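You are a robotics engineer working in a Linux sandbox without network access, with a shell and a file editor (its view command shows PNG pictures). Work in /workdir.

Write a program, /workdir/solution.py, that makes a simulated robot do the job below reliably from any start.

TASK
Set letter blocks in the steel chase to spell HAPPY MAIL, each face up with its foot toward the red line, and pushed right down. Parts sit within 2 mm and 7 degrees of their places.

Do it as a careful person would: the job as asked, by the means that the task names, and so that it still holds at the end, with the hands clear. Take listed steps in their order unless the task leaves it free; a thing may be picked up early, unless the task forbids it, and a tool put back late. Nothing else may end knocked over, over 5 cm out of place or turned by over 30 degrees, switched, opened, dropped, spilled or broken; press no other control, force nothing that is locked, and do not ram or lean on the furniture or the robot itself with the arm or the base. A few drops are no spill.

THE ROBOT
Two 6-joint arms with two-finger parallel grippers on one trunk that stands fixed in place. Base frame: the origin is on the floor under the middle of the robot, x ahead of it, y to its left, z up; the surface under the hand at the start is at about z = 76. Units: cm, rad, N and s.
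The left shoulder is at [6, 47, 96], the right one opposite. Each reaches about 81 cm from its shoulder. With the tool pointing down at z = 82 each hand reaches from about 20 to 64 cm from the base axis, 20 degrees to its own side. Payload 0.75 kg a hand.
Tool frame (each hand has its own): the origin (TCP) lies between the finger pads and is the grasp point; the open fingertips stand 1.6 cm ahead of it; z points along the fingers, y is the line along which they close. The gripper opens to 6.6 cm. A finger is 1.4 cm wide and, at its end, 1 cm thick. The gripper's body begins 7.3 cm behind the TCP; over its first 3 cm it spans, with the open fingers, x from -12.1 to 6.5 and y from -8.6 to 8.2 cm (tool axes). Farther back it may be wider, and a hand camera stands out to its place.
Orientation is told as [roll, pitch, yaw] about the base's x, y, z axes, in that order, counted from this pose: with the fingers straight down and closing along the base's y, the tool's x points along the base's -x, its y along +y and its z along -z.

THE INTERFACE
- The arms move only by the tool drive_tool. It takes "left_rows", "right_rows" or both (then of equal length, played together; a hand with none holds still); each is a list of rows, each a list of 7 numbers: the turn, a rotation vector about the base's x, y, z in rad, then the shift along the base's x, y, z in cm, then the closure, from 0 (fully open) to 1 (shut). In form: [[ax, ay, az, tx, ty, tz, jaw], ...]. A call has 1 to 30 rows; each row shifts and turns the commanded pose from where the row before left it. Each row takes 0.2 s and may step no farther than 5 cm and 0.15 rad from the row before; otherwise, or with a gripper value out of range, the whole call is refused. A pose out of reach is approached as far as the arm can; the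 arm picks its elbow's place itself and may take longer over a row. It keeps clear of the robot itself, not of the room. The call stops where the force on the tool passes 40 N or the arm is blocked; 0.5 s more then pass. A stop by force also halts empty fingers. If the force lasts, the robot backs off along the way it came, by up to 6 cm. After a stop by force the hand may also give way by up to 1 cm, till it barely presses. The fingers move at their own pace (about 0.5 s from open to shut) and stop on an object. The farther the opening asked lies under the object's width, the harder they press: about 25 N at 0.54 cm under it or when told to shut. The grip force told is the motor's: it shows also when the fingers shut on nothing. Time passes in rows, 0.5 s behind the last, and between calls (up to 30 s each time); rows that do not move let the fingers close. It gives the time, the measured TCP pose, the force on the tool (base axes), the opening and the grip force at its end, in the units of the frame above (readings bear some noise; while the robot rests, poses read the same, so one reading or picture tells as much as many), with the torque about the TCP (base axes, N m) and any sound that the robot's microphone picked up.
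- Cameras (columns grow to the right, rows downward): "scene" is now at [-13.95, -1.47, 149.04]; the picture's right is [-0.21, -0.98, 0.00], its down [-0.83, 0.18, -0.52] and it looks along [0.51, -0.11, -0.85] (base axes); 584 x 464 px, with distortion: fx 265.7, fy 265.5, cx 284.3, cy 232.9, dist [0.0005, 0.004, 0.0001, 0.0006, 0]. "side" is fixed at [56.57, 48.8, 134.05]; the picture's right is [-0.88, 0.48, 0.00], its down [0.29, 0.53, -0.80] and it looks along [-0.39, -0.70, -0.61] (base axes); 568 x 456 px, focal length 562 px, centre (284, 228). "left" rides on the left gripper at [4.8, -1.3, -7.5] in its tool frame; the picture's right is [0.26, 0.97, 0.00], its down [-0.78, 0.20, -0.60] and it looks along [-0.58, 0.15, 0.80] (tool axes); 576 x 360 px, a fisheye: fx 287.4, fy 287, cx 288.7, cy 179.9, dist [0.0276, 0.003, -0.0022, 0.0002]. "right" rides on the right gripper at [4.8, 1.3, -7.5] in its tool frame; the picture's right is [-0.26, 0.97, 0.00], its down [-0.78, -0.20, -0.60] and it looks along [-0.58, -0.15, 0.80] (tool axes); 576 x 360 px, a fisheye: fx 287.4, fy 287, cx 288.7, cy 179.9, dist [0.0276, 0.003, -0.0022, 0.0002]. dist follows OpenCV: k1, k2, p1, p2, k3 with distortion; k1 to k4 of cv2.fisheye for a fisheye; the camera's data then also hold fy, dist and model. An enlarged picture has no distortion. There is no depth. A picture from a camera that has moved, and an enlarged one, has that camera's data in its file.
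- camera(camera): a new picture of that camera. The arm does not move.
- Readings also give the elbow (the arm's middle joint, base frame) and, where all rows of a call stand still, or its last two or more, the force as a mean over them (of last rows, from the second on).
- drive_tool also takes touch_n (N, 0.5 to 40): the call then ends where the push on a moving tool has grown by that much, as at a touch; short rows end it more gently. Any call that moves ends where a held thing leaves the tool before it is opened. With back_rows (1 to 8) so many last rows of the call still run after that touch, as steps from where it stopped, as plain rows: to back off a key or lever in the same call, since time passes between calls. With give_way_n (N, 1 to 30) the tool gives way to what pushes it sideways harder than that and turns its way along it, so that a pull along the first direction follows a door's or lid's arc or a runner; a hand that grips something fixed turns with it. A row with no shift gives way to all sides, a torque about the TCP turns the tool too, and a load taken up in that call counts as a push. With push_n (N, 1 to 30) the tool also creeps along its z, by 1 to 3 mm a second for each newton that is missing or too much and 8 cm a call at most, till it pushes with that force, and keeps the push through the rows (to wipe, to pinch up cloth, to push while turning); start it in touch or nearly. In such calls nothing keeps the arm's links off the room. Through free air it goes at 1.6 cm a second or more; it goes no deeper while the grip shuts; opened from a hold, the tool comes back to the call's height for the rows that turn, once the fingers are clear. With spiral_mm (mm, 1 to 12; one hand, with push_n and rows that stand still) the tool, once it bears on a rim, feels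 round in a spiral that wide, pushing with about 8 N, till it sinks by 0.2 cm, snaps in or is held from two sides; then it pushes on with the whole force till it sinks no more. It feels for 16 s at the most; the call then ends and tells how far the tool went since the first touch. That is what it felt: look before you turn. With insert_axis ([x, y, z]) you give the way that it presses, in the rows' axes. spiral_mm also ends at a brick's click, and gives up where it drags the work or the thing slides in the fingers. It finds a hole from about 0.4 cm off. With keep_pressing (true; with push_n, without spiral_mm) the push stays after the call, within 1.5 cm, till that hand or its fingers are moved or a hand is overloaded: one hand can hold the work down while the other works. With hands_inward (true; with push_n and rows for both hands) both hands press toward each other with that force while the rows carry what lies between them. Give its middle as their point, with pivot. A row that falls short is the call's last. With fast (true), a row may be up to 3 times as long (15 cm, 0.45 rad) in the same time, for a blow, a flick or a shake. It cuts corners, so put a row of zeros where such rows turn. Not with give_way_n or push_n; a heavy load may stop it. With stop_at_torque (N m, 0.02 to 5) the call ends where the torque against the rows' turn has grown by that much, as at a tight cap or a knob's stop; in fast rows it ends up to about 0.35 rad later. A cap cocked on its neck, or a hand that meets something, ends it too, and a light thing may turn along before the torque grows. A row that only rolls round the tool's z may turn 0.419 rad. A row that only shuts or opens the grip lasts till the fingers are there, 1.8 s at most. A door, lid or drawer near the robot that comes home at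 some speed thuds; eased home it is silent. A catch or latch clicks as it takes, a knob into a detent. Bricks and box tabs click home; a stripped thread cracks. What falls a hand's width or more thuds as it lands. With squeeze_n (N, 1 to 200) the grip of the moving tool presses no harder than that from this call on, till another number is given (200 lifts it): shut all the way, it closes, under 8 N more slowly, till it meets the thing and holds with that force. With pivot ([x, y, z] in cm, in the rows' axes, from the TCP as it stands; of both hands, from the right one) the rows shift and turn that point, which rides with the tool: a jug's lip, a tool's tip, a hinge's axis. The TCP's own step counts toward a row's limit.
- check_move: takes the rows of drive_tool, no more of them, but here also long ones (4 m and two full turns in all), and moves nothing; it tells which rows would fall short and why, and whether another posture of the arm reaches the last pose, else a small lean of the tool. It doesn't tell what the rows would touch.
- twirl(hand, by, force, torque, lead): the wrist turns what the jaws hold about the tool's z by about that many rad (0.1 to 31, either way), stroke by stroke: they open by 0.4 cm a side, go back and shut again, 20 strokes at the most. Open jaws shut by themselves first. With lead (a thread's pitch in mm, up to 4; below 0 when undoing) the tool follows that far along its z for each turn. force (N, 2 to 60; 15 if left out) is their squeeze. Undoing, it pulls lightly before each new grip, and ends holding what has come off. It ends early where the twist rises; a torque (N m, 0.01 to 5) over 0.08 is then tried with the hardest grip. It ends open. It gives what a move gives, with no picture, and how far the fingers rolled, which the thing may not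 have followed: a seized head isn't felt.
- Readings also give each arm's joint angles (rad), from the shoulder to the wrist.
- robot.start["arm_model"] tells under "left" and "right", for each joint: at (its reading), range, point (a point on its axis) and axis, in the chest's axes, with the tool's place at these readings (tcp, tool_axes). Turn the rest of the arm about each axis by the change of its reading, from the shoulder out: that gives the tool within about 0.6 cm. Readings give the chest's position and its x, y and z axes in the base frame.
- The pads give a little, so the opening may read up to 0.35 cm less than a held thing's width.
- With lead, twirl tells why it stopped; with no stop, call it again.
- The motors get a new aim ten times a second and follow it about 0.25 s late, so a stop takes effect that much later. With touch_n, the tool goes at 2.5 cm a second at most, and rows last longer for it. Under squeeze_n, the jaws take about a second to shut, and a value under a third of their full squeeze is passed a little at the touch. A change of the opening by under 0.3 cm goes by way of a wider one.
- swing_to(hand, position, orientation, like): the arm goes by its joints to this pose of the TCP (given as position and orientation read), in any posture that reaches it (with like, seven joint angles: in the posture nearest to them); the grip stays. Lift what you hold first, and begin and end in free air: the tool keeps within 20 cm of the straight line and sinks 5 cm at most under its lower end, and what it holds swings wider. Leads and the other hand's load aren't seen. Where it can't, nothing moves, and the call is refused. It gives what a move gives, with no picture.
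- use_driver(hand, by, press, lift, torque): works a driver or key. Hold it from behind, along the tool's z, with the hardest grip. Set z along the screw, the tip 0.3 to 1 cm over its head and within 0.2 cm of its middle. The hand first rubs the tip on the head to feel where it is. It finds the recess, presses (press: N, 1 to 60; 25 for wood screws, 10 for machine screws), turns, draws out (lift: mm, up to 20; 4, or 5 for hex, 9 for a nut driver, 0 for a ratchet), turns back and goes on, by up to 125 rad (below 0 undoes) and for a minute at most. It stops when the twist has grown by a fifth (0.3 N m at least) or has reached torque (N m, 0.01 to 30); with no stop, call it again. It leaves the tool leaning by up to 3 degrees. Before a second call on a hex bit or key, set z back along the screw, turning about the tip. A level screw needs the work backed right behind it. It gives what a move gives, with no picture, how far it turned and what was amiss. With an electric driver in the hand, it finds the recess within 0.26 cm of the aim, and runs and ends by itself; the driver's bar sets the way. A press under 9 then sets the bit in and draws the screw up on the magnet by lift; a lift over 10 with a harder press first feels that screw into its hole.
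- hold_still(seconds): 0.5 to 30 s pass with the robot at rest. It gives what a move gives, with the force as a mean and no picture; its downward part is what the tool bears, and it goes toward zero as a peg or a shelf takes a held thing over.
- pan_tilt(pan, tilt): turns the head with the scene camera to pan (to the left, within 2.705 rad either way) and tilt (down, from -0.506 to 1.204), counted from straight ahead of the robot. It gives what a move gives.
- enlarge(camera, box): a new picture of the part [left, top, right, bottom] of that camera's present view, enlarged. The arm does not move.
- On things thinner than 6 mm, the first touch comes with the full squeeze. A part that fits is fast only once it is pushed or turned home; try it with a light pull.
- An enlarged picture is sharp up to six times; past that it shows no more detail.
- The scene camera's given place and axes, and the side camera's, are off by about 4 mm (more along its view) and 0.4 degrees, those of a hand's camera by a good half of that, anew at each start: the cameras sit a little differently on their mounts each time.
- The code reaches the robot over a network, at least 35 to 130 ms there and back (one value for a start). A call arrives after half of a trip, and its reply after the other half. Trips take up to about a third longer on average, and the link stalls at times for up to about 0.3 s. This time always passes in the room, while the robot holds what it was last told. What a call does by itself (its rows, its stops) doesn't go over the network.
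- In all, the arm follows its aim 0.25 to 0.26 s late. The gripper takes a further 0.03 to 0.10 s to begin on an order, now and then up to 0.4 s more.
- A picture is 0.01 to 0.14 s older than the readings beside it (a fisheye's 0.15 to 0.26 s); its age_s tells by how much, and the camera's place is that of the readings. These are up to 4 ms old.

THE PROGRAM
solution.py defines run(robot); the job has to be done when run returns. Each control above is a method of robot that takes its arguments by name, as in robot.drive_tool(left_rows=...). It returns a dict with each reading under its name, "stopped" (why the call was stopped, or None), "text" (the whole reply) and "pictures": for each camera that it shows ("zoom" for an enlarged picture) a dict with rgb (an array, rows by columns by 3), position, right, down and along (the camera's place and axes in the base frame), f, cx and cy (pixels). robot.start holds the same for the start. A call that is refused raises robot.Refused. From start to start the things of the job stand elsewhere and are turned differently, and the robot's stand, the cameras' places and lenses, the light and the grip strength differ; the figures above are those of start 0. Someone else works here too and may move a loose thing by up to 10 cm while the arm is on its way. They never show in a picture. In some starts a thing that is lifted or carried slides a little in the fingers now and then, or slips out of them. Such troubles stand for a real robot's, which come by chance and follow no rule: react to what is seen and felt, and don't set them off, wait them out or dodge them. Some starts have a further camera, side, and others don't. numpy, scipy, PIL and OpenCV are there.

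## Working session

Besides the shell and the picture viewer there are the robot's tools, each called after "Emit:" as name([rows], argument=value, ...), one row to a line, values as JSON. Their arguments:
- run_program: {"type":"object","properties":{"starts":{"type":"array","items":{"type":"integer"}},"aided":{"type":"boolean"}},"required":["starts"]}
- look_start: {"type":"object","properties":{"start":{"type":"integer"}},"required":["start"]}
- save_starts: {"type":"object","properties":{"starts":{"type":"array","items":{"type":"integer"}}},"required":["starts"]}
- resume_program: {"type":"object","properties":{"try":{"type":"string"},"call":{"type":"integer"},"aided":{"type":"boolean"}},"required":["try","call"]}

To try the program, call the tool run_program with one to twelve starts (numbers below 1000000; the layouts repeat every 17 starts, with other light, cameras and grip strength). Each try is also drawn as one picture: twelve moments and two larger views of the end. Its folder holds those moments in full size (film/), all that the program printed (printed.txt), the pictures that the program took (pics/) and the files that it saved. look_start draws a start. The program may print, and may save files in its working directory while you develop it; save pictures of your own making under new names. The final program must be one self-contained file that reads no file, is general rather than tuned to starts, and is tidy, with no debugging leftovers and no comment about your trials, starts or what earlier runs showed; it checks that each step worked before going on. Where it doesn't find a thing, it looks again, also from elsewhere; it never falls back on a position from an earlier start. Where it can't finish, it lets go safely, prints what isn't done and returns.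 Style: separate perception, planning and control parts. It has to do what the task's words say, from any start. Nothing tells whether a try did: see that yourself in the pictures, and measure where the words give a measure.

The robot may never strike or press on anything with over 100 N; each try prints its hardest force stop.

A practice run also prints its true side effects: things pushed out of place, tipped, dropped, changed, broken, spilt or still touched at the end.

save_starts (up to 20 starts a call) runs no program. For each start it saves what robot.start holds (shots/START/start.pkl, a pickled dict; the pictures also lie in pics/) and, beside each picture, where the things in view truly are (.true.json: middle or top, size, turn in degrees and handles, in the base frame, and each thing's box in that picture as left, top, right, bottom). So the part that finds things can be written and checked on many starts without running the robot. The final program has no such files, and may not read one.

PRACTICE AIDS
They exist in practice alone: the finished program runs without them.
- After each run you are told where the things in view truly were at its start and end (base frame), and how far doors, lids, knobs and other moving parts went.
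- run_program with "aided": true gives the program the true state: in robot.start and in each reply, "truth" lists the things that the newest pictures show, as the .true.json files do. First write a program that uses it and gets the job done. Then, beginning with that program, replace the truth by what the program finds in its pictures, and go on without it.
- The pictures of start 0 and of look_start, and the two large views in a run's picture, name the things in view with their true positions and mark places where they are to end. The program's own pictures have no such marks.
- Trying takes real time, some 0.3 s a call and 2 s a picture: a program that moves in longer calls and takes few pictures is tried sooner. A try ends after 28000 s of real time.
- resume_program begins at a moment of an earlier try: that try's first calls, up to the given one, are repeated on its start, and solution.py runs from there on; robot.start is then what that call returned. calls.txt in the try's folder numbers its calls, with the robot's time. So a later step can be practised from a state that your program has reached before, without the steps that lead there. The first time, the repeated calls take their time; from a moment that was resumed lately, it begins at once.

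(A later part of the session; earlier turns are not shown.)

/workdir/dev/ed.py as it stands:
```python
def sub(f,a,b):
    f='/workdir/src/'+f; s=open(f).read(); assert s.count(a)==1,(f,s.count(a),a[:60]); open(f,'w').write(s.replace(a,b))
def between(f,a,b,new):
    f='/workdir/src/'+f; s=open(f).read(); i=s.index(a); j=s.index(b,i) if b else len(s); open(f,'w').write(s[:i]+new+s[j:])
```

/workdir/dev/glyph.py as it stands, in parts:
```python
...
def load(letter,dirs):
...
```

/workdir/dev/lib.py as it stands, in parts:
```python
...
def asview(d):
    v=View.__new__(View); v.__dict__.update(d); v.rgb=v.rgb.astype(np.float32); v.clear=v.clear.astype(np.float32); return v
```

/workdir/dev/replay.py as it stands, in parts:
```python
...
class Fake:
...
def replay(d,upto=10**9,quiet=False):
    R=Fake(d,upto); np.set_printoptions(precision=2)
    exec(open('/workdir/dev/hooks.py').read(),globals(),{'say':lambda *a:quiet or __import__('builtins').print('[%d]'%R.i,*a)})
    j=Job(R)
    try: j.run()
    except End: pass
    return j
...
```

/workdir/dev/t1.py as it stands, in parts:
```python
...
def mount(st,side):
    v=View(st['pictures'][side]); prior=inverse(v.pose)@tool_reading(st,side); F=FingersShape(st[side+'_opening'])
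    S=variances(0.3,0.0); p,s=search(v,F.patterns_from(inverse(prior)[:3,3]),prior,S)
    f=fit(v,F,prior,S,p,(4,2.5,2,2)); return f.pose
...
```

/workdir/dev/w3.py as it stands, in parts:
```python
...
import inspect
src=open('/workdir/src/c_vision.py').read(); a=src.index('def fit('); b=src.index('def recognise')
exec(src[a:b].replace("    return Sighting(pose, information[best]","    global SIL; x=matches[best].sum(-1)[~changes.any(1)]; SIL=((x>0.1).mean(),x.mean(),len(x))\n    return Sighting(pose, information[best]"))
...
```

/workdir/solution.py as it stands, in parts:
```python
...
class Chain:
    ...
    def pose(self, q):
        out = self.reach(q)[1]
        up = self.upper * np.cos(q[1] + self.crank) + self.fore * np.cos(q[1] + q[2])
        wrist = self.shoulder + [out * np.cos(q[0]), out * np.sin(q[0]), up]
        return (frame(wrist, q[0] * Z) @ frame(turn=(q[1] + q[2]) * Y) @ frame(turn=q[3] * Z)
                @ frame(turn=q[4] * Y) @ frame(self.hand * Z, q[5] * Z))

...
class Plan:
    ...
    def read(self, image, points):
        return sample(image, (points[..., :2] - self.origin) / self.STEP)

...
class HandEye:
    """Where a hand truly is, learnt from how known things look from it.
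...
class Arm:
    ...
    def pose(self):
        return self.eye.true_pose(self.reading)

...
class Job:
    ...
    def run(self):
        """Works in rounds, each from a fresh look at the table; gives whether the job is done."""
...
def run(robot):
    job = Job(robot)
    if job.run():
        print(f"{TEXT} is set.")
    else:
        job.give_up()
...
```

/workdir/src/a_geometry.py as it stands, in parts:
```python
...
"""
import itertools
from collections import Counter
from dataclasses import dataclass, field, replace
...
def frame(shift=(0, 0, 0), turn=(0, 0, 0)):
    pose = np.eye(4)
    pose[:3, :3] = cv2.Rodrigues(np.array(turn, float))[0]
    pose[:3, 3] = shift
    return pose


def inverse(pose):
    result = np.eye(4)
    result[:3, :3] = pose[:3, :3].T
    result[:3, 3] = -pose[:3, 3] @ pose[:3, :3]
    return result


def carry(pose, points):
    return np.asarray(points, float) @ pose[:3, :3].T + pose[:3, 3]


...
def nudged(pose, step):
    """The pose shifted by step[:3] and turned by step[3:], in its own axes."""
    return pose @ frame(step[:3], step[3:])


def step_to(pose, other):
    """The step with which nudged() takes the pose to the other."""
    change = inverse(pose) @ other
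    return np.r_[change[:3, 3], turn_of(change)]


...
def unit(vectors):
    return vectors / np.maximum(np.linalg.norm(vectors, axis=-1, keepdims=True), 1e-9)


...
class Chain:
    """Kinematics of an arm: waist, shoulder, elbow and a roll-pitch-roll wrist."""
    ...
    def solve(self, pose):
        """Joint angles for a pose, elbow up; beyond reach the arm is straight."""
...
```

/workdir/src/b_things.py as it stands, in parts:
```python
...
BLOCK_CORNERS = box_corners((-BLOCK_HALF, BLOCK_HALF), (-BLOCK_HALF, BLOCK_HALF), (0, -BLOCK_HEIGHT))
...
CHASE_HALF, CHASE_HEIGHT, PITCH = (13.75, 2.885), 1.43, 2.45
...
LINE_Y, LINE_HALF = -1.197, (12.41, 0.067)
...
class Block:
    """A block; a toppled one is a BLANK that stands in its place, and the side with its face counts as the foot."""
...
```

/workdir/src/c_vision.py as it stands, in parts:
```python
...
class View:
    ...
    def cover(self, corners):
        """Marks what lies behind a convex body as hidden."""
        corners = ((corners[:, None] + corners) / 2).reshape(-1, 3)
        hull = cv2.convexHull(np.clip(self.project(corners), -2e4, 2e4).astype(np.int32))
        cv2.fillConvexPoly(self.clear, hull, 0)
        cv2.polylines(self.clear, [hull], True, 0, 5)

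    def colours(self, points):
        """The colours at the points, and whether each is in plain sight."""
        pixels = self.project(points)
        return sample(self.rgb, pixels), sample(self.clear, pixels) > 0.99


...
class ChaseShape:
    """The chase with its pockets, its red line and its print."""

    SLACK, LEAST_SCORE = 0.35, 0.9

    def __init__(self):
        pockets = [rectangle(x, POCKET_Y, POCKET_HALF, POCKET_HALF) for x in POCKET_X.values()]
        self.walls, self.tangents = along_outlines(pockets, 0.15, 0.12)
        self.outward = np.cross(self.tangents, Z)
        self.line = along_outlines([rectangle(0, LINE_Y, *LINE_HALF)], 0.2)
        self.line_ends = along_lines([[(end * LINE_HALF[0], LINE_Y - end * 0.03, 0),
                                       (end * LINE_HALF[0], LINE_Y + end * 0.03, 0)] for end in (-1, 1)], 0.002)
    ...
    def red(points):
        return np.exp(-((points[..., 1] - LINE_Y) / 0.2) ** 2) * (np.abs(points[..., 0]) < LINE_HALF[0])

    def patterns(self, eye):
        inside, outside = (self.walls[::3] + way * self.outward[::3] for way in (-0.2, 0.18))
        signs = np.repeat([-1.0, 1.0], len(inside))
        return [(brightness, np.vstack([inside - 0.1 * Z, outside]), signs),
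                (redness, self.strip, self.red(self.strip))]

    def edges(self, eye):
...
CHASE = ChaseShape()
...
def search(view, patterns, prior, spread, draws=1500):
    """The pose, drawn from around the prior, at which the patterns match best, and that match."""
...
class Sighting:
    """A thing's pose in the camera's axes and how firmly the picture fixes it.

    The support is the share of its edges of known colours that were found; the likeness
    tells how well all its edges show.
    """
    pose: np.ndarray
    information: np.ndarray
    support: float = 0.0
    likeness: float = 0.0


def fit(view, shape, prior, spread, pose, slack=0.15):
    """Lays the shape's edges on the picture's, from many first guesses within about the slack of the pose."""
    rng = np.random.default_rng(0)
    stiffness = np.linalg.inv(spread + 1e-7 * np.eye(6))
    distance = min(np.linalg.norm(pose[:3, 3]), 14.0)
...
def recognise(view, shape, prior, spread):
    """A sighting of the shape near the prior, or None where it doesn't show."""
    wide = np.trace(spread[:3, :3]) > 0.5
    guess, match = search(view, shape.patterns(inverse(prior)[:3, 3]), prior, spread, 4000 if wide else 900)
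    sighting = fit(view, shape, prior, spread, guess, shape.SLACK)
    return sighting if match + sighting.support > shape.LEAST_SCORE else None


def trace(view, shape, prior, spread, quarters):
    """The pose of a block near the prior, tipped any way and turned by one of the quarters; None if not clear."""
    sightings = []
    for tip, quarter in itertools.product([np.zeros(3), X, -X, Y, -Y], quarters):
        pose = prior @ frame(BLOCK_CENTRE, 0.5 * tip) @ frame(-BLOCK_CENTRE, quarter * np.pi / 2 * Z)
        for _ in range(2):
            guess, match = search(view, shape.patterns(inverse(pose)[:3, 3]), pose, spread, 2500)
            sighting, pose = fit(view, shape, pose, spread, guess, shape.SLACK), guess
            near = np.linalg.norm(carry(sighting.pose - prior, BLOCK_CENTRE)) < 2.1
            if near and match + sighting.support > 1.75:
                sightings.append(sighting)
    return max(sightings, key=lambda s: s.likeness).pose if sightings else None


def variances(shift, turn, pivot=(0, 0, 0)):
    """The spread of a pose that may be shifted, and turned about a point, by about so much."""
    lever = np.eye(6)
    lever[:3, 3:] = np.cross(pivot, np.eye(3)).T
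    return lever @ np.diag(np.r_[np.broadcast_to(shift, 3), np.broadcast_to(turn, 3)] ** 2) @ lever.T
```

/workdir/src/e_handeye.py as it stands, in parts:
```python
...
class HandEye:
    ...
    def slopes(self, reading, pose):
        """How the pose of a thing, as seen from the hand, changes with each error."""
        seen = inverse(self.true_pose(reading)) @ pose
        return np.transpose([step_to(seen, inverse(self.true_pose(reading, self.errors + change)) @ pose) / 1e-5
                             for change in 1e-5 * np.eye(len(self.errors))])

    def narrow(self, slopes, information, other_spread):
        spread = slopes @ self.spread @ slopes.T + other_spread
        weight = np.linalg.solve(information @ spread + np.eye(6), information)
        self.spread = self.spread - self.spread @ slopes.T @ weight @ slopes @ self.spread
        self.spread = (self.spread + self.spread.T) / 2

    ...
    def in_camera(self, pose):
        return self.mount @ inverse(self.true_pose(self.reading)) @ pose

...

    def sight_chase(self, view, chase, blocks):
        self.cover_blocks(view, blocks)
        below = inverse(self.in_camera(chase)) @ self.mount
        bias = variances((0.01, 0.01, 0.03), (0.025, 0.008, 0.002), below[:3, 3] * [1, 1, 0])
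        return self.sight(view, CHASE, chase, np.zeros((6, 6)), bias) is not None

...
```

View /workdir/pics/a.png

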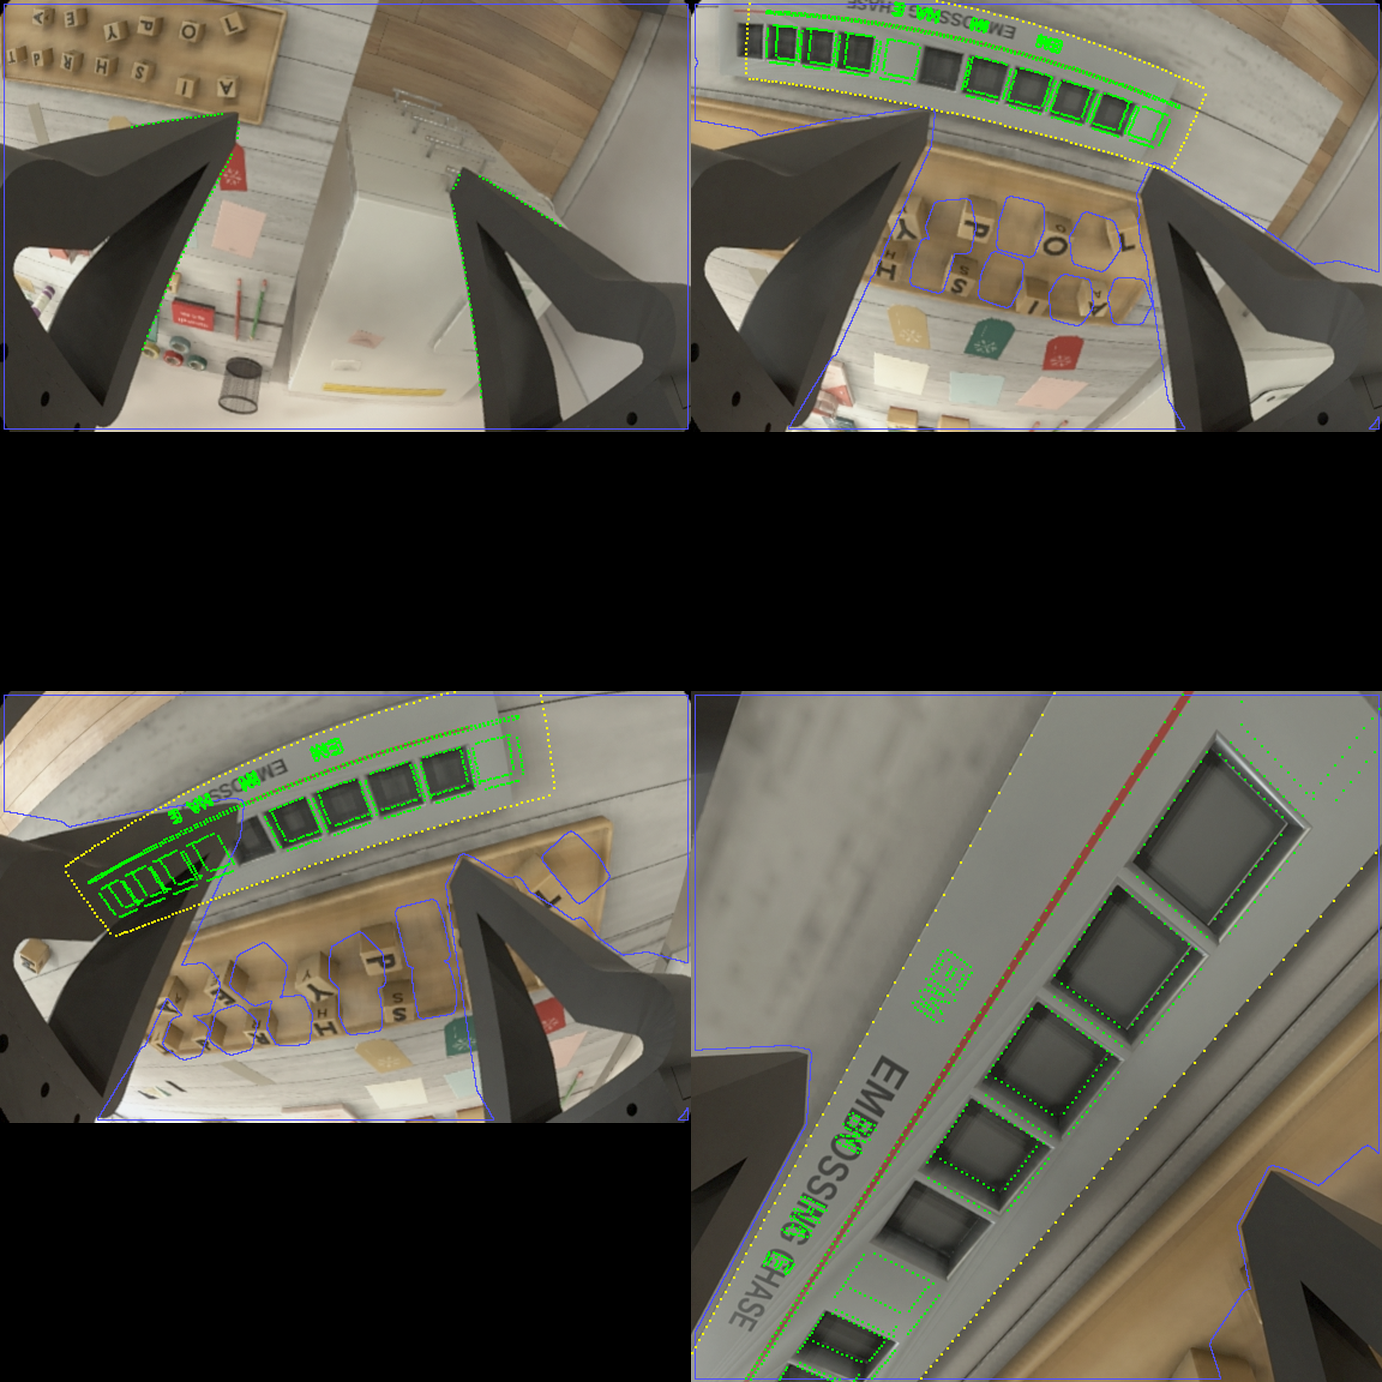

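```bash
cd /workdir && cat > dev/k2.py <<'E'
# collects the calibration looks of logged runs, using each run's own code
import sys,pickle,glob,os,io,contextlib
import numpy as np
from PIL import Image
d=sys.argv[1]
exec(open(d+'/solution.py').read().split('HOOKS = ')[0])
exec(open('/workdir/dev/replay.py').read().split('\n',1)[1].split('def replay')[0])
R=Fake(d); j=Job(R); out=[]; cur=[]
c0=Job.calibrate; s0=HandEye.sight_chase
def sight_chase(e,view,chase,blocks):
    if cur:
        v=dict(view.__dict__); v['rgb']=view.rgb.astype(np.uint8); v['clear']=view.clear.astype(np.uint8)
        cur[0]['looks'].append(dict(view=v,reading=e.reading.copy(),errors=e.errors.copy(),spread=e.spread.copy(),mount=e.mount.copy(),chase=chase.copy(),blocks=[(b.letter,b.pose.copy()) for b in blocks]))
    return s0(e,view,chase,blocks)
def calibrate(j,arm):
    cur.append(dict(run=d,side=arm.side,looks=[],placed=sorted(j.scene.placed),start={k:v for k,v in R.start.items() if k!='pictures'},pic={k:v for k,v in R.start['pictures'][arm.side].items() if k!='rgb'}))
    c0(j,arm); c=cur.pop(); c['errors']=arm.eye.errors.copy(); out.append(c)
    if len({c['side'] for c in out})==2: raise End
HandEye.sight_chase=sight_chase; Job.calibrate=calibrate
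try:
    with contextlib.redirect_stdout(io.StringIO()): j.run()
except End: pass
pickle.dump(out,open(d+'/calib.pkl','wb')); print(d,[(c['side'],len(c['looks']),c['placed']) for c in out])
E
export OMP_NUM_THREADS=1 OPENBLAS_NUM_THREADS=1; time (ls -d runs/02[2-4]_* runs/030_* runs/016_* runs/015_* | xargs -P2 -n1 timeout 100 python3 dev/k2.py 2>&1 | cut -c1-150 | tail -50)
```

```text
  File "/workdir/dev/k2.py", line 8, in <module>
    R=Fake(d); j=Job(R); out=[]; cur=[]
  File "<string>", line 6, in __init__
FileNotFoundError: [Errno 2] No such file or directory: 'runs/023_start211/log.pkl'
Traceback (most recent call last):
  File "/workdir/dev/k2.py", line 8, in <module>
    R=Fake(d); j=Job(R); out=[]; cur=[]
  File "<string>", line 6, in __init__
FileNotFoundError: [Errno 2] No such file or directory: 'runs/023_start212/log.pkl'
Traceback (most recent call last):
  File "/workdir/dev/k2.py", line 8, in <module>
    R=Fake(d); j=Job(R); out=[]; cur=[]
  File "<string>", line 6, in __init__
FileNotFoundError: [Errno 2] No such file or directory: 'runs/023_start213/log.pkl'
Traceback (most recent call last):
  File "/workdir/dev/k2.py", line 8, in <module>
    R=Fake(d); j=Job(R); out=[]; cur=[]
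  File "<string>", line 6, in __init__
FileNotFoundError: [Errno 2] No such file or directory: 'runs/023_start214/log.pkl'
Traceback (most recent call last):
  File "/workdir/dev/k2.py", line 8, in <module>
    R=Fake(d); j=Job(R); out=[]; cur=[]
  File "<string>", line 6, in __init__
FileNotFoundError: [Errno 2] No such file or directory: 'runs/023_start215/log.pkl'
Traceback (most recent call last):
  File "/workdir/dev/k2.py", line 8, in <module>
    R=Fake(d); j=Job(R); out=[]; cur=[]
  File "<string>", line 6, in __init__
FileNotFoundError: [Errno 2] No such file or directory: 'runs/023_start216/log.pkl'
Traceback (most recent call last):
  File "/workdir/dev/k2.py", line 8, in <module>
    R=Fake(d); j=Job(R); out=[]; cur=[]
  File "<string>", line 6, in __init__
FileNotFoundError: [Errno 2] No such file or directory: 'runs/023_start217/log.pkl'
Traceback (most recent call last):
  File "/workdir/dev/k2.py", line 8, in <module>
    R=Fake(d); j=Job(R); out=[]; cur=[]
  File "<string>", line 6, in __init__
FileNotFoundError: [Errno 2] No such file or directory: 'runs/023_start218/log.pkl'
Traceback (most recent call last):
  File "/workdir/dev/k2.py", line 8, in <module>
    R=Fake(d); j=Job(R); out=[]; cur=[]
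  File "<string>", line 6, in __init__
FileNotFoundError: [Errno 2] No such file or directory: 'runs/023_start219/log.pkl'
runs/022_start207 [('right', 3, []), ('left', 3, [0])]
runs/024_start210 [('right', 3, []), ('left', 3, [0])]
runs/024_start202 [('right', 3, []), ('left', 3, [0])]
runs/024_start213 [('right', 3, []), ('left', 3, [0])]
runs/024_start214 [('right', 3, []), ('left', 3, [0])]
runs/030_start300 [('left', 3, []), ('right', 3, [])]
real	1m38.944s
user	2m50.906s
sys	0m12.950s
```

```bash
cd /workdir && export OMP_NUM_THREADS=1 OPENBLAS_NUM_THREADS=1; time (for f in runs/0{15,16,17,18,19,20,21,22,25,27}_*/log.pkl; do d=$(dirname $f); [ -f $d/calib.pkl ] || echo $d; done | xargs -P2 -n1 timeout 120 python3 dev/k2.py 2>&1 | grep -v "^ " | cut -c1-150 | tail -50); ls runs/*/calib.pkl | wc -l; grep -h -B7 CALIB runs/0{15,16,17,18,19,2?}_*/diag.txt | grep "fit Chase" | awk '{print $5,$7}' | sort -n | head -20 | tr '\n' ';'
```

```text
Traceback (most recent call last):
FileNotFoundError: [Errno 2] No such file or directory: 'runs/015_start115/pics/000_scene.png'
Traceback (most recent call last):
FileNotFoundError: [Errno 2] No such file or directory: 'runs/015_start116/pics/000_scene.png'
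Traceback (most recent call last):
FileNotFoundError: [Errno 2] No such file or directory: 'runs/015_start117/pics/000_scene.png'
Traceback (most recent call last):
FileNotFoundError: [Errno 2] No such file or directory: 'runs/015_start118/pics/000_scene.png'
Traceback (most recent call last):
FileNotFoundError: [Errno 2] No such file or directory: 'runs/015_start119/pics/000_scene.png'
Traceback (most recent call last):
FileNotFoundError: [Errno 2] No such file or directory: 'runs/015_start120/pics/000_scene.png'
Traceback (most recent call last):
FileNotFoundError: [Errno 2] No such file or directory: 'runs/015_start125/pics/000_scene.png'
Traceback (most recent call last):
FileNotFoundError: [Errno 2] No such file or directory: 'runs/015_start127/pics/000_scene.png'
Traceback (most recent call last):
FileNotFoundError: [Errno 2] No such file or directory: 'runs/016_start134/pics/000_scene.png'
Traceback (most recent call last):
FileNotFoundError: [Errno 2] No such file or directory: 'runs/016_start136/pics/000_scene.png'
Traceback (most recent call last):
FileNotFoundError: [Errno 2] No such file or directory: 'runs/016_start137/pics/000_scene.png'
Traceback (most recent call last):
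FileNotFoundError: [Errno 2] No such file or directory: 'runs/016_start141/pics/000_scene.png'
Traceback (most recent call last):
FileNotFoundError: [Errno 2] No such file or directory: 'runs/016_start144/pics/000_scene.png'
Traceback (most recent call last):
FileNotFoundError: [Errno 2] No such file or directory: 'runs/016_start152/pics/000_scene.png'
runs/017_start5 []
runs/017_start0 [('right', 3, [])]
runs/018_start0 [('right', 3, [])]
runs/018_start14 [('right', 3, [])]
runs/018_start5 [('left', 3, [])]
runs/019_start0 [('right', 3, []), ('left', 3, [0])]
runs/019_start14 [('right', 3, []), ('left', 3, [0])]
runs/019_start19 [('right', 3, []), ('left', 3, [0])]
runs/019_start23 [('right', 3, []), ('left', 3, [0])]
runs/019_start39 [('left', 3, [])]
runs/019_start5 [('left', 3, [])]
runs/020_start39 [('left', 3, [])]
runs/020_start19 [('right', 3, []), ('left', 3, [])]
runs/020_start5 [('left', 3, [])]
runs/021_start19 [('right', 3, []), ('left', 3, [0])]
runs/021_start39 [('left', 3, [])]
runs/025_start25 [('left', 3, [])]
runs/025_start23 [('right', 3, []), ('left', 3, [0])]
runs/027_start14 [('right', 3, [])]
runs/027_start21 [('right', 3, [])]
runs/025_start39 [('left', 3, [])]
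runs/027_start22 [('left', 3, [])]
35
0.84 0.75;0.85 0.79;0.91 0.83;0.92 0.86;0.92 0.89;0.92 0.96;0.92 0.97;0.92 0.97;0.92 0.98;0.93 0.76;0.93 0.85;0.93 0.86;0.93 0.88;0.93 0.93;0.93 0.94;0.93 0.94;0.93 0.95;0.93 0.95;0.93 0.95;0.93 0.96;
real	2m1.363s
user	3m40.320s
sys	0m18.197s
```

```bash
cd /workdir && grep -B7 CALIB runs/0{15,16,17,18,19,2?}_*/diag.txt | grep "fit Chase" | grep "match 0.8" | cut -c1-200; cat > dev/k3.py <<'E'
# benchmark of the first calibration look under random pose errors
exec(open('/workdir/dev/lib.py').read())
import copy
def cases():
    for f in sorted(glob.glob('/workdir/runs/*/calib.pkl')):
        for c in pickle.load(open(f,'rb')):
            if len(c['looks'])>=3: yield c
def eye_of(c):
    start=dict(c['start'],pictures={c['side']:dict(c['pic'],rgb=np.zeros((10,10,3),np.uint8))})
    e=HandEye(Chain(start,c['side']),start,c['side']); L=c['looks'][0]
    e.errors,e.spread,e.mount,e.reading=L['errors'].copy(),L['spread'].copy(),L['mount'],L['reading']
    return e
def truth_of(c):
    e=eye_of(c); e.errors=c['looks'][1]['errors'].copy(); T=e.in_camera(c['looks'][0]['chase'])
    return T@frame(PITCH*X) if c['run'].endswith('030_start300') and c['side']=='left' else T
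if __name__=='__main__':
    part,n,scale=int(sys.argv[1]),int(sys.argv[2]),float(sys.argv[3]); rng=np.random.default_rng(part); res=[]
    for i,c in enumerate(cases()):
        if i%2!=part: continue
        L=c['looks'][0]; T=truth_of(c); row=[]
        for k in range(n):
            e=eye_of(c); S=e.slopes(e.reading,L['chase']); C=S@e.spread@S.T
            own=step_to(e.in_camera(L['chase']),T)
            if k:
                want=scale*rng.multivariate_normal(np.zeros(6),C)
                e.errors=e.errors+e.spread@S.T@np.linalg.solve(C,own-want)
            before=step_to(e.in_camera(L['chase']),T)
            v=asview(L['view']); t=time.process_time()
            ok=e.sight_chase(v,L['chase'],[Block(*b) for b in L['blocks']])
            err=step_to(e.in_camera(L['chase']),T); bad=np.abs(err[:2]).max()>.6
            res.append((ok,bad,time.process_time()-t)); row.append(('%.1f'%before[0])+('' if ok and not bad else '!%.1f,%.1f'%(err[0],err[1]) if ok else '?'))
        if any('!' in r or '?' in r for r in row): print(c['run'][5:],c['side'],c['placed'],' '.join(row),flush=True)
    res=np.array(res); print('n',len(res),'wrong',int((res[:,0]*res[:,1]).sum()),'refused',int((1-res[:,0]).sum()),'t %.1f'%res[:,2].mean())
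E
export OMP_NUM_THREADS=1 OPENBLAS_NUM_THREADS=1; time (for p in 0 1; do python3 dev/k3.py $p 8 1.2 > /tmp/k3_$p.txt 2>&1 & done; wait); tail -n 30 /tmp/k3_?.txt | cut -c1-200
```

```text
runs/015_start107/diag.txt-[112]    fit Chase match 0.84 sup 0.75 d [ -4.27 -22.27  -3.18   0.73   0.33   1.35] sd [11.81 12.11 11.59  2.33  2.02  2.21]
runs/015_start125/diag.txt-[51]    fit Chase match 0.85 sup 0.79 d [ 17.69 -14.51  10.19   1.76  -5.1    1.44] sd [11.63 12.98 12.81  2.29  2.05  2.21]
==> /tmp/k3_0.txt <==
017_start0 right [] -1.2 -0.3 -1.8 3.4!2.4,0.1 -1.2 -0.8 1.4 0.5
018_start14 right [] 1.2 -2.2 -3.2!-2.5,-0.0 1.0 0.5 -3.1!-2.5,-0.0 -1.6 -1.6
019_start14 right [] 1.2 1.8 -1.3 1.8? 0.8 0.6 0.3 -0.1
019_start23 right [] 2.1 -1.3 1.0!2.3,-0.2 0.5 1.5 3.1 -1.6 -1.1
019_start39 left [] 0.8 -1.4 2.3 0.2 -2.7 -1.5!-2.4,-0.1 -2.3 0.4
020_start19 right [] 1.6 0.7 -2.1!-2.4,-0.0 0.6 -1.0 0.2 -1.1 0.5
020_start39 left [] 0.9 -0.4 -1.5 -2.3 -1.9 3.7!2.3,-0.0 -1.2 -0.5
021_start19 right [] 1.6 -0.5 1.8 -0.3 -0.9 0.7!2.8,-0.1 0.2 0.9
022_start201 left [0] 0.2 -1.0 -0.2 -2.3!-2.2,0.0 1.1 1.5 -2.2 1.5
022_start203 left [0] 0.0 0.2 -1.5 0.1 -0.8 -0.4 1.8!2.4,-0.1 -0.3
022_start204 left [0] 1.1 2.4 -0.6 -0.3 0.6 -0.6 3.2!2.4,-0.2 0.0
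022_start207 left [0] 0.6 1.4 1.2!2.3,-0.1 1.7 -0.2 -1.2 -0.9 1.9
024_start214 left [0] 1.3 -1.0 -0.4 -1.4 2.2!2.5,-0.1 1.5 0.4 2.3
025_start23 left [0] 3.0 -1.4 1.3 1.0!2.6,-0.1 -0.5 -1.7 0.7 -1.1
025_start39 left [] 0.9 0.5 1.2 0.8 1.5 1.4 3.4!2.3,-0.0 -0.4
030_start300 left [] 2.4!2.4,-0.0 1.6 -0.5 0.9 -1.0 1.6 1.2 -1.1
n 216 wrong 16 refused 1 t 0.5

==> /tmp/k3_1.txt <==
018_start0 right [] -1.2 -1.1 0.1 1.2 1.1 4.6!2.3,0.1 -1.4 1.7
019_start0 left [0] 0.2 -1.0 -0.8 -1.0 1.5 -2.4 -0.6 -4.3!-4.9,0.0
019_start19 left [0] -0.8 0.4 1.7 -0.9 -0.5 -3.1!-2.5,-0.2 -0.1 -0.4
019_start5 left [] -0.4 -0.4 -1.2 -1.3 -0.8!-1.0,-0.1 -2.2 -0.1 0.4
022_start203 right [] 0.3 0.3 1.5 0.2 0.7 -2.1 3.2!2.4,0.1 -0.5
022_start206 right [] 1.6 1.1 1.0 -0.9 -0.0 2.9 5.6!2.5,0.3 1.5?
024_start213 right [] 1.4 0.5 -0.2 -1.6 -3.7!-2.3,0.0 -0.8 0.1 0.2
027_start22 left [] 0.4 -0.5 1.5 2.6!2.7,0.1 0.9 -0.3 -1.4 -2.9
n 216 wrong 8 refused 1 t 0.4
real	1m41.250s
user	3m13.112s
sys	0m7.277s
```

```bash
cd /workdir && cat > /tmp/e1.py <<'E'
exec(open('dev/ed.py').read())
sub('src/a_geometry.py','import itertools\n','import copy\nimport itertools\n')
sub('src/c_vision.py','''    def colours(self, points):''','''    def without(self, bodies):
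        """The same picture with what lies behind these bodies hidden."""
        view = copy.copy(self)
        view.clear = self.clear.copy()
        for corners in bodies:
            view.cover(corners)
        return view

    def colours(self, points):''')
sub('src/c_vision.py','''    The support is the share of its edges of known colours that were found; the likeness
    tells how well all its edges show.
    """''','''    The support is the share of its edges of known colours that were found; the likeness
    tells how well all its edges show, and the match how well its patterns do.
    """''')
sub('src/c_vision.py','''    likeness: float = 0.0
''','''    likeness: float = 0.0
    match: float = 0.0

    @property
    def score(self):
        return self.match + self.support
''')
sub('src/c_vision.py','''    sighting = fit(view, shape, prior, spread, guess, shape.SLACK)
    return sighting if match + sighting.support > shape.LEAST_SCORE else None
''','''    sighting = replace(fit(view, shape, prior, spread, guess, shape.SLACK), match=match)
    return sighting if sighting.score > shape.LEAST_SCORE else None


def single_out_chase(view, prior, spread, bodies):
    """A sighting of the chase, which may be pockets away from the prior, or None; the bodies stand about it.

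    As the pockets look alike, each stretch along their row is searched by itself, and the best one wins.
    """
    def near(pose, doubt):
        hiding = [carry(pose, corners) for corners in bodies]
        return recognise(view.without(c for c in hiding if c[:, 2].min() > 1), CHASE, pose, doubt)

    way = spread[0] / spread[0, 0]
    stretch = spread - np.outer(way, way) * max(spread[0, 0] - (PITCH / 4) ** 2, 0)
    rough = [near(nudged(prior, half * PITCH / 2 * way), stretch) for half in range(-4, 5)]
    close = [near(sighting.pose, stretch / 16) for sighting in filter(None, rough)]
    return max(filter(None, close), key=lambda sighting: sighting.score, default=None)
''')
sub('src/e_handeye.py','''    def sight_chase(self, view, chase, blocks):''','''    def take_bearings(self, view, chase, blocks):
        """Learns the errors roughly from a wide picture of the chase, however large they are; False if not seen."""
        prior, slopes = self.in_camera(chase), self.slopes(self.reading, chase)
        spread = slopes @ self.spread @ slopes.T
        bodies = [carry(inverse(chase) @ block.pose, BLOCK_CORNERS * 1.03) for block in blocks]
        sighting = single_out_chase(view, prior, spread, bodies)
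        if sighting is not None:
            for _ in range(2):
                off = step_to(self.in_camera(chase), sighting.pose)
                self.errors = self.errors + self.spread @ slopes.T @ np.linalg.solve(spread, off)
            self.narrow(slopes, np.linalg.inv(variances(0.3, 0.03)), 0)
        return sighting is not None

    def sight_chase(self, view, chase, blocks):''')
E
python3 /tmp/e1.py && sed -i "s/ok=e.sight_chase(v,L\['chase'\],\[Block(\*b) for b in L\['blocks'\]\])/B=[Block(*b) for b in L['blocks']]; ok=e.take_bearings(v,L['chase'],B) and e.sight_chase(v,L['chase'],B)/" dev/k3.py && export OMP_NUM_THREADS=1 OPENBLAS_NUM_THREADS=1; time (for p in 0 1; do python3 dev/k3.py $p 3 1.5 > /tmp/k3_$p.txt 2>&1 & done; wait); tail -n 30 /tmp/k3_?.txt | cut -c1-200
```

```text
==> /tmp/k3_0.txt <==
018_start14 right [] 1.2 4.3!2.4,0.0 -1.4
019_start19 right [] 1.6 -3.8!-2.6,0.1 0.9
019_start23 right [] 2.1 0.6 -3.9!-2.7,0.1
020_start39 left [] 0.9 -2.0!-2.4,0.1 -0.1
021_start39 left [] 0.8 -0.2 1.6!2.2,0.1
022_start200 left [0] -0.9 0.6 4.0!2.1,-0.1
022_start202 left [0] -2.1 -1.7 2.3!2.5,-0.0
024_start202 left [0] -2.1 -1.0 -1.2!-0.7,-0.1
024_start214 left [0] 1.3 0.1 -2.8?
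025_start23 left [0] 3.0 -1.8 -3.0!-5.1,0.1
027_start21 right [] 2.4 -3.2? 0.8
030_start300 left [] 2.4!2.4,-0.0 -2.0 2.2
n 81 wrong 10 refused 2 t 0.6

==> /tmp/k3_1.txt <==
019_start0 left [0] 0.2 1.4!0.3,4.4 -3.9!-2.4,0.2
019_start23 left [0] 3.0 -0.9 -1.4!-2.5,0.1
022_start200 right [] 0.2 0.7!-1.6,-0.8 1.9
022_start206 right [] 1.6 1.5? -1.0
025_start23 right [] 2.1 1.2 2.1?
025_start25 left [] 0.3 -2.7!-2.4,-0.0 0.0
n 81 wrong 5 refused 2 t 0.6Traceback (most recent call last):
  File "/tmp/e1.py", line 2, in <module>
    sub('src/a_geometry.py','import itertools\n','import copy\nimport itertools\n')
    ~~~^^^^^^^^^^^^^^^^^^^^^^^^^^^^^^^^^^^^^^^^^^^^^^^^^^^^^^^^^^^^^^^^^^^^^^^^^^^^
  File "<string>", line 2, in sub
FileNotFoundError: [Errno 2] No such file or directory: '/workdir/src/src/a_geometry.py'

real	0m49.559s
user	1m34.759s
sys	0m3.221s
```

```bash
cd /workdir && cat dev/ed.py; sed -i "s#'src/#'#" /tmp/e1.py && python3 /tmp/e1.py && sed -i "s/ok=e.sight_chase(v,L\['chase'\],\[Block(\*b) for b in L\['blocks'\]\])/B=[Block(*b) for b in L['blocks']]; ok=e.take_bearings(v,L['chase'],B) and e.sight_chase(v,L['chase'],B)/" dev/k3.py; grep -c take_bearings dev/k3.py; export OMP_NUM_THREADS=1 OPENBLAS_NUM_THREADS=1; time (for p in 0 1; do python3 dev/k3.py $p 3 1.5 > /tmp/k3_$p.txt 2>&1 & done; wait); tail -n 30 /tmp/k3_?.txt | cut -c1-200
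```

```text
def sub(f,a,b):
    f='/workdir/src/'+f; s=open(f).read(); assert s.count(a)==1,(f,s.count(a),a[:60]); open(f,'w').write(s.replace(a,b))
def between(f,a,b,new):
    f='/workdir/src/'+f; s=open(f).read(); i=s.index(a); j=s.index(b,i) if b else len(s); open(f,'w').write(s[:i]+new+s[j:])
1
Still running in the background as job /tmp/bash_jobs.1000/aeeeb25af995 (pid 7082).
```

```bash
tail -n 30 /tmp/k3_?.txt | cut -c1-200
```

```text
==> /tmp/k3_0.txt <==
024_start214 left [0] 1.3 0.1 -2.8?
027_start21 right [] 2.4 -3.2? 0.8
n 81 wrong 0 refused 2 t 7.5

==> /tmp/k3_1.txt <==
019_start0 left [0] 0.2 1.4!-2.7,4.5 -3.9
022_start206 right [] 1.6 1.5? -1.0
025_start23 right [] 2.1 1.2 2.1!7.2,0.0
n 81 wrong 2 refused 1 t 7.7
```

```bash
cd /workdir && cat > dev/k4.py <<'E'
exec(open('/workdir/dev/k3.py').read().split("if __name__")[0])
Z_=[]; seen=set()
for c in cases():
    L=c['looks'][0]; T=truth_of(c); e=eye_of(c); S=e.slopes(e.reading,L['chase']); C=S@e.spread@S.T
    own=step_to(e.in_camera(L['chase']),T); Z_.append(np.r_[own/np.sqrt(np.diag(C)),np.sqrt(own@np.linalg.solve(C,own))])
Z_=np.array(Z_); print(len(Z_),'rms',np.sqrt((Z_**2).mean(0)),'max',np.abs(Z_).max(0)); print(np.sqrt(np.diag(C)))
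E
python3 dev/k4.py
```

```text
54 rms [1.111 0.55  0.284 0.837 1.127 1.008 2.107] max [2.634 1.386 1.    1.869 2.308 2.577 3.132]
[1.19  1.202 1.122 0.031 0.035 0.039]
```

```bash
cd /workdir && cat > /tmp/e2.py <<'E'
exec(open('dev/ed.py').read())
between('c_vision.py','def single_out_chase','def trace(','''def single_out_chase(view, prior, spread, bodies):
    """A sighting of the chase, which may be pockets away from the prior, or None; the bodies stand about it.

    The red line is found first. As the pockets look alike, each stretch along it is then searched by itself.
    """
    def near(pose, doubt):
        hiding = [carry(pose, corners) for corners in bodies]
        return recognise(view.without(c for c in hiding if c[:, 2].min() > 1), CHASE, pose, doubt)

    line, _ = search(view, [CHASE.line_pattern], prior, 2 * spread, 12000)
    ends = np.array([(-LINE_HALF[0], LINE_Y, 0), (LINE_HALF[0], LINE_Y, 0)])
    across = unit(np.cross(X, inverse(line)[:3, 3] - ends[0]))
    slopes = np.vstack([np.c_[[across, across], np.cross(ends, across)], np.eye(6)[0]])
    gain = spread @ slopes.T @ np.linalg.inv(slopes @ spread @ slopes.T + np.diag([0.1, 0.1, 0.4]) ** 2)
    off, stretch = slopes[:2] @ step_to(prior, line), spread - gain @ slopes @ spread
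    rough = [near(nudged(prior, gain @ [*off, half * PITCH / 2]), stretch) for half in range(-4, 5)]
    close = [near(sighting.pose, stretch / 9) for sighting in sorted(filter(None, rough), key=lambda s: -s.score)[:4]]
    best = max(filter(None, close), key=lambda s: s.score, default=None)
    return best if best and best.score > CHASE.SURE_SCORE else None


''')
sub('c_vision.py','SLACK, LEAST_SCORE = 0.35, 0.9','SLACK, LEAST_SCORE, SURE_SCORE = 0.35, 0.9, 1.3')
sub('c_vision.py','''.reshape(-1, 3)

    @staticmethod
    def inset''','''.reshape(-1, 3)
        self.line_pattern = (redness, self.strip, self.red(self.strip))

    @staticmethod
    def inset''')
sub('c_vision.py','''signs),
                (redness, self.strip, self.red(self.strip))]''','''signs), self.line_pattern]''')
E
python3 /tmp/e2.py; cat > /tmp/e3.py <<'E'
s=open('/workdir/dev/k3.py').read()
s=s.replace("if __name__=='__main__':\n","""LOG=[]
_rec=recognise
def recognise(view,shape,prior,spread):
    r=_rec(view,shape,prior,spread); LOG.append(r); return r
if __name__=='__main__':
    margins=[]
""")
s=s.replace("v=asview(L['view']);","LOG.clear(); v=asview(L['view']);")
s=s.replace("            res.append(","""            good=[r.score for r in LOG[:-1] if r and np.abs(step_to(T,r.pose)[:2]).max()<.6]; other=[r.score for r in LOG[:-1] if r and np.abs(step_to(T,r.pose)[:2]).max()>1.2]
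            margins.append((max(good,default=0),max(other,default=0)))
            res.append(""")
s+="    m=np.array(margins); print('true',np.sort(m[:,0])[:6],'alias',np.sort(m[:,1])[-6:],'margin',np.sort(m[:,0]-m[:,1])[:6])\n"
open('/workdir/dev/k3.py','w').write(s)
E
python3 /tmp/e3.py; export OMP_NUM_THREADS=1 OPENBLAS_NUM_THREADS=1; time (for p in 0 1; do timeout 560 python3 dev/k3.py $p 3 1.5 > /tmp/k3_$p.txt 2>&1 & done; wait); tail -n 30 /tmp/k3_?.txt | cut -c1-200
```

```text
==> /tmp/k3_0.txt <==
027_start21 right [] 2.4 -3.2!-2.5,0.0 0.8
n 81 wrong 1 refused 0 t 5.7
true [0.    1.759 1.762 1.765 1.781 1.782] alias [1.52  1.54  1.545 1.644 1.65  1.65 ] margin [-1.403  0.182  0.184  0.192  0.277  0.291]

==> /tmp/k3_1.txt <==
n 81 wrong 0 refused 0 t 5.7
true [1.728 1.732 1.733 1.797 1.802 1.803] alias [1.502 1.537 1.538 1.581 1.582 1.583] margin [0.293 0.304 0.317 0.318 0.322 0.362]
real	7m51.065s
user	14m56.955s
sys	0m30.213s
```

```bash
cd /workdir && cat > /tmp/e2.py <<'E'
exec(open('dev/ed.py').read())
between('c_vision.py','def single_out_chase','def trace(','''def single_out_chase(view, prior, spread, bodies):
    """A sighting of the chase, which may be pockets away from the prior, or None; the bodies stand about it.

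    The red line is found first, then the row of pockets along it, and last which pocket is which.
    """
    def best_near(poses, doubt):
        views = [view.without(carry(pose, corners) for corners in bodies) for pose in poses]
        sightings = [recognise(own, CHASE, pose, doubt) for own, pose in zip(views, poses)]
        return max(filter(None, sightings), key=lambda sighting: sighting.score, default=None)

    line, _ = search(view, [CHASE.line_pattern], prior, 2 * spread, 12000)
    ends = np.array([(-LINE_HALF[0], LINE_Y, 0), (LINE_HALF[0], LINE_Y, 0)])
    across = unit(np.cross(X, inverse(line)[:3, 3] - ends[0]))
    slopes = np.vstack([np.c_[[across, across], np.cross(ends, across)], np.eye(6)[0]])
    gain = spread @ slopes.T @ np.linalg.inv(slopes @ spread @ slopes.T + np.diag([0.1, 0.1, 0.4]) ** 2)
    off, stretch = slopes[:2] @ step_to(prior, line), spread - gain @ slopes @ spread
    row = best_near([nudged(prior, gain @ [*off, half * PITCH / 2]) for half in range(-2, 3)], stretch)
    chase = row and best_near([row.pose @ frame(places * PITCH * X) for places in range(-2, 3)], stretch / 4)
    return chase if chase and chase.score > CHASE.SURE_SCORE else None


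''')
sub('c_vision.py','''        """Marks what lies behind a convex body as hidden."""
''','''        """Marks what lies behind a convex body as hidden, unless that isn't ahead of the camera."""
        if corners[:, 2].max() < 1:
            return
''') if 0 else None
sub('c_vision.py','''        """The same picture with what lies behind these bodies hidden."""
        view = copy.copy(self)
        view.clear = self.clear.copy()
        for corners in bodies:
            view.cover(corners)
''','''        """The same picture with those of the bodies that lie ahead of the camera marked as hiding."""
        view = copy.copy(self)
        view.clear = self.clear.copy()
        for corners in bodies:
            if corners[:, 2].min() > 1:
                view.cover(corners)
''')
E
python3 /tmp/e2.py; grep -n "cover_blocks\|view.pose\b" src/*.py; export OMP_NUM_THREADS=1 OPENBLAS_NUM_THREADS=1; time (for p in 0 1; do timeout 560 python3 dev/k3.py $p 3 1.5 > /tmp/k3_$p.txt 2>&1 & done; wait); tail -n 30 /tmp/k3_?.txt | cut -c1-200
```

```text
src/d_survey.py:160:    pixels = view.project(carry(inverse(view.pose), corners))
src/d_survey.py:177:            colours, shown = view.colours(carry(inverse(view.pose), points))
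src/e_handeye.py:85:    def cover_blocks(self, view, blocks):
src/e_handeye.py:101:        view.pose = inverse(self.in_camera(np.eye(4)))
src/e_handeye.py:118:        self.cover_blocks(view, blocks)
src/g_control.py:180:        view.pose = self.pose @ inverse(self.eye.mount)
==> /tmp/k3_0.txt <==
n 81 wrong 0 refused 0 t 4.2
true [1.755 1.762 1.765 1.784 1.784 1.792] alias [1.536 1.54  1.545 1.646 1.648 1.648] margin [0.179 0.185 0.196 0.281 0.285 0.292]

==> /tmp/k3_1.txt <==
n 81 wrong 0 refused 0 t 4.2
true [1.73  1.732 1.733 1.796 1.801 1.803] alias [1.537 1.538 1.543 1.581 1.582 1.583] margin [0.293 0.297 0.304 0.317 0.319 0.321]
real	5m49.220s
user	11m8.953s
sys	0m19.762s
```

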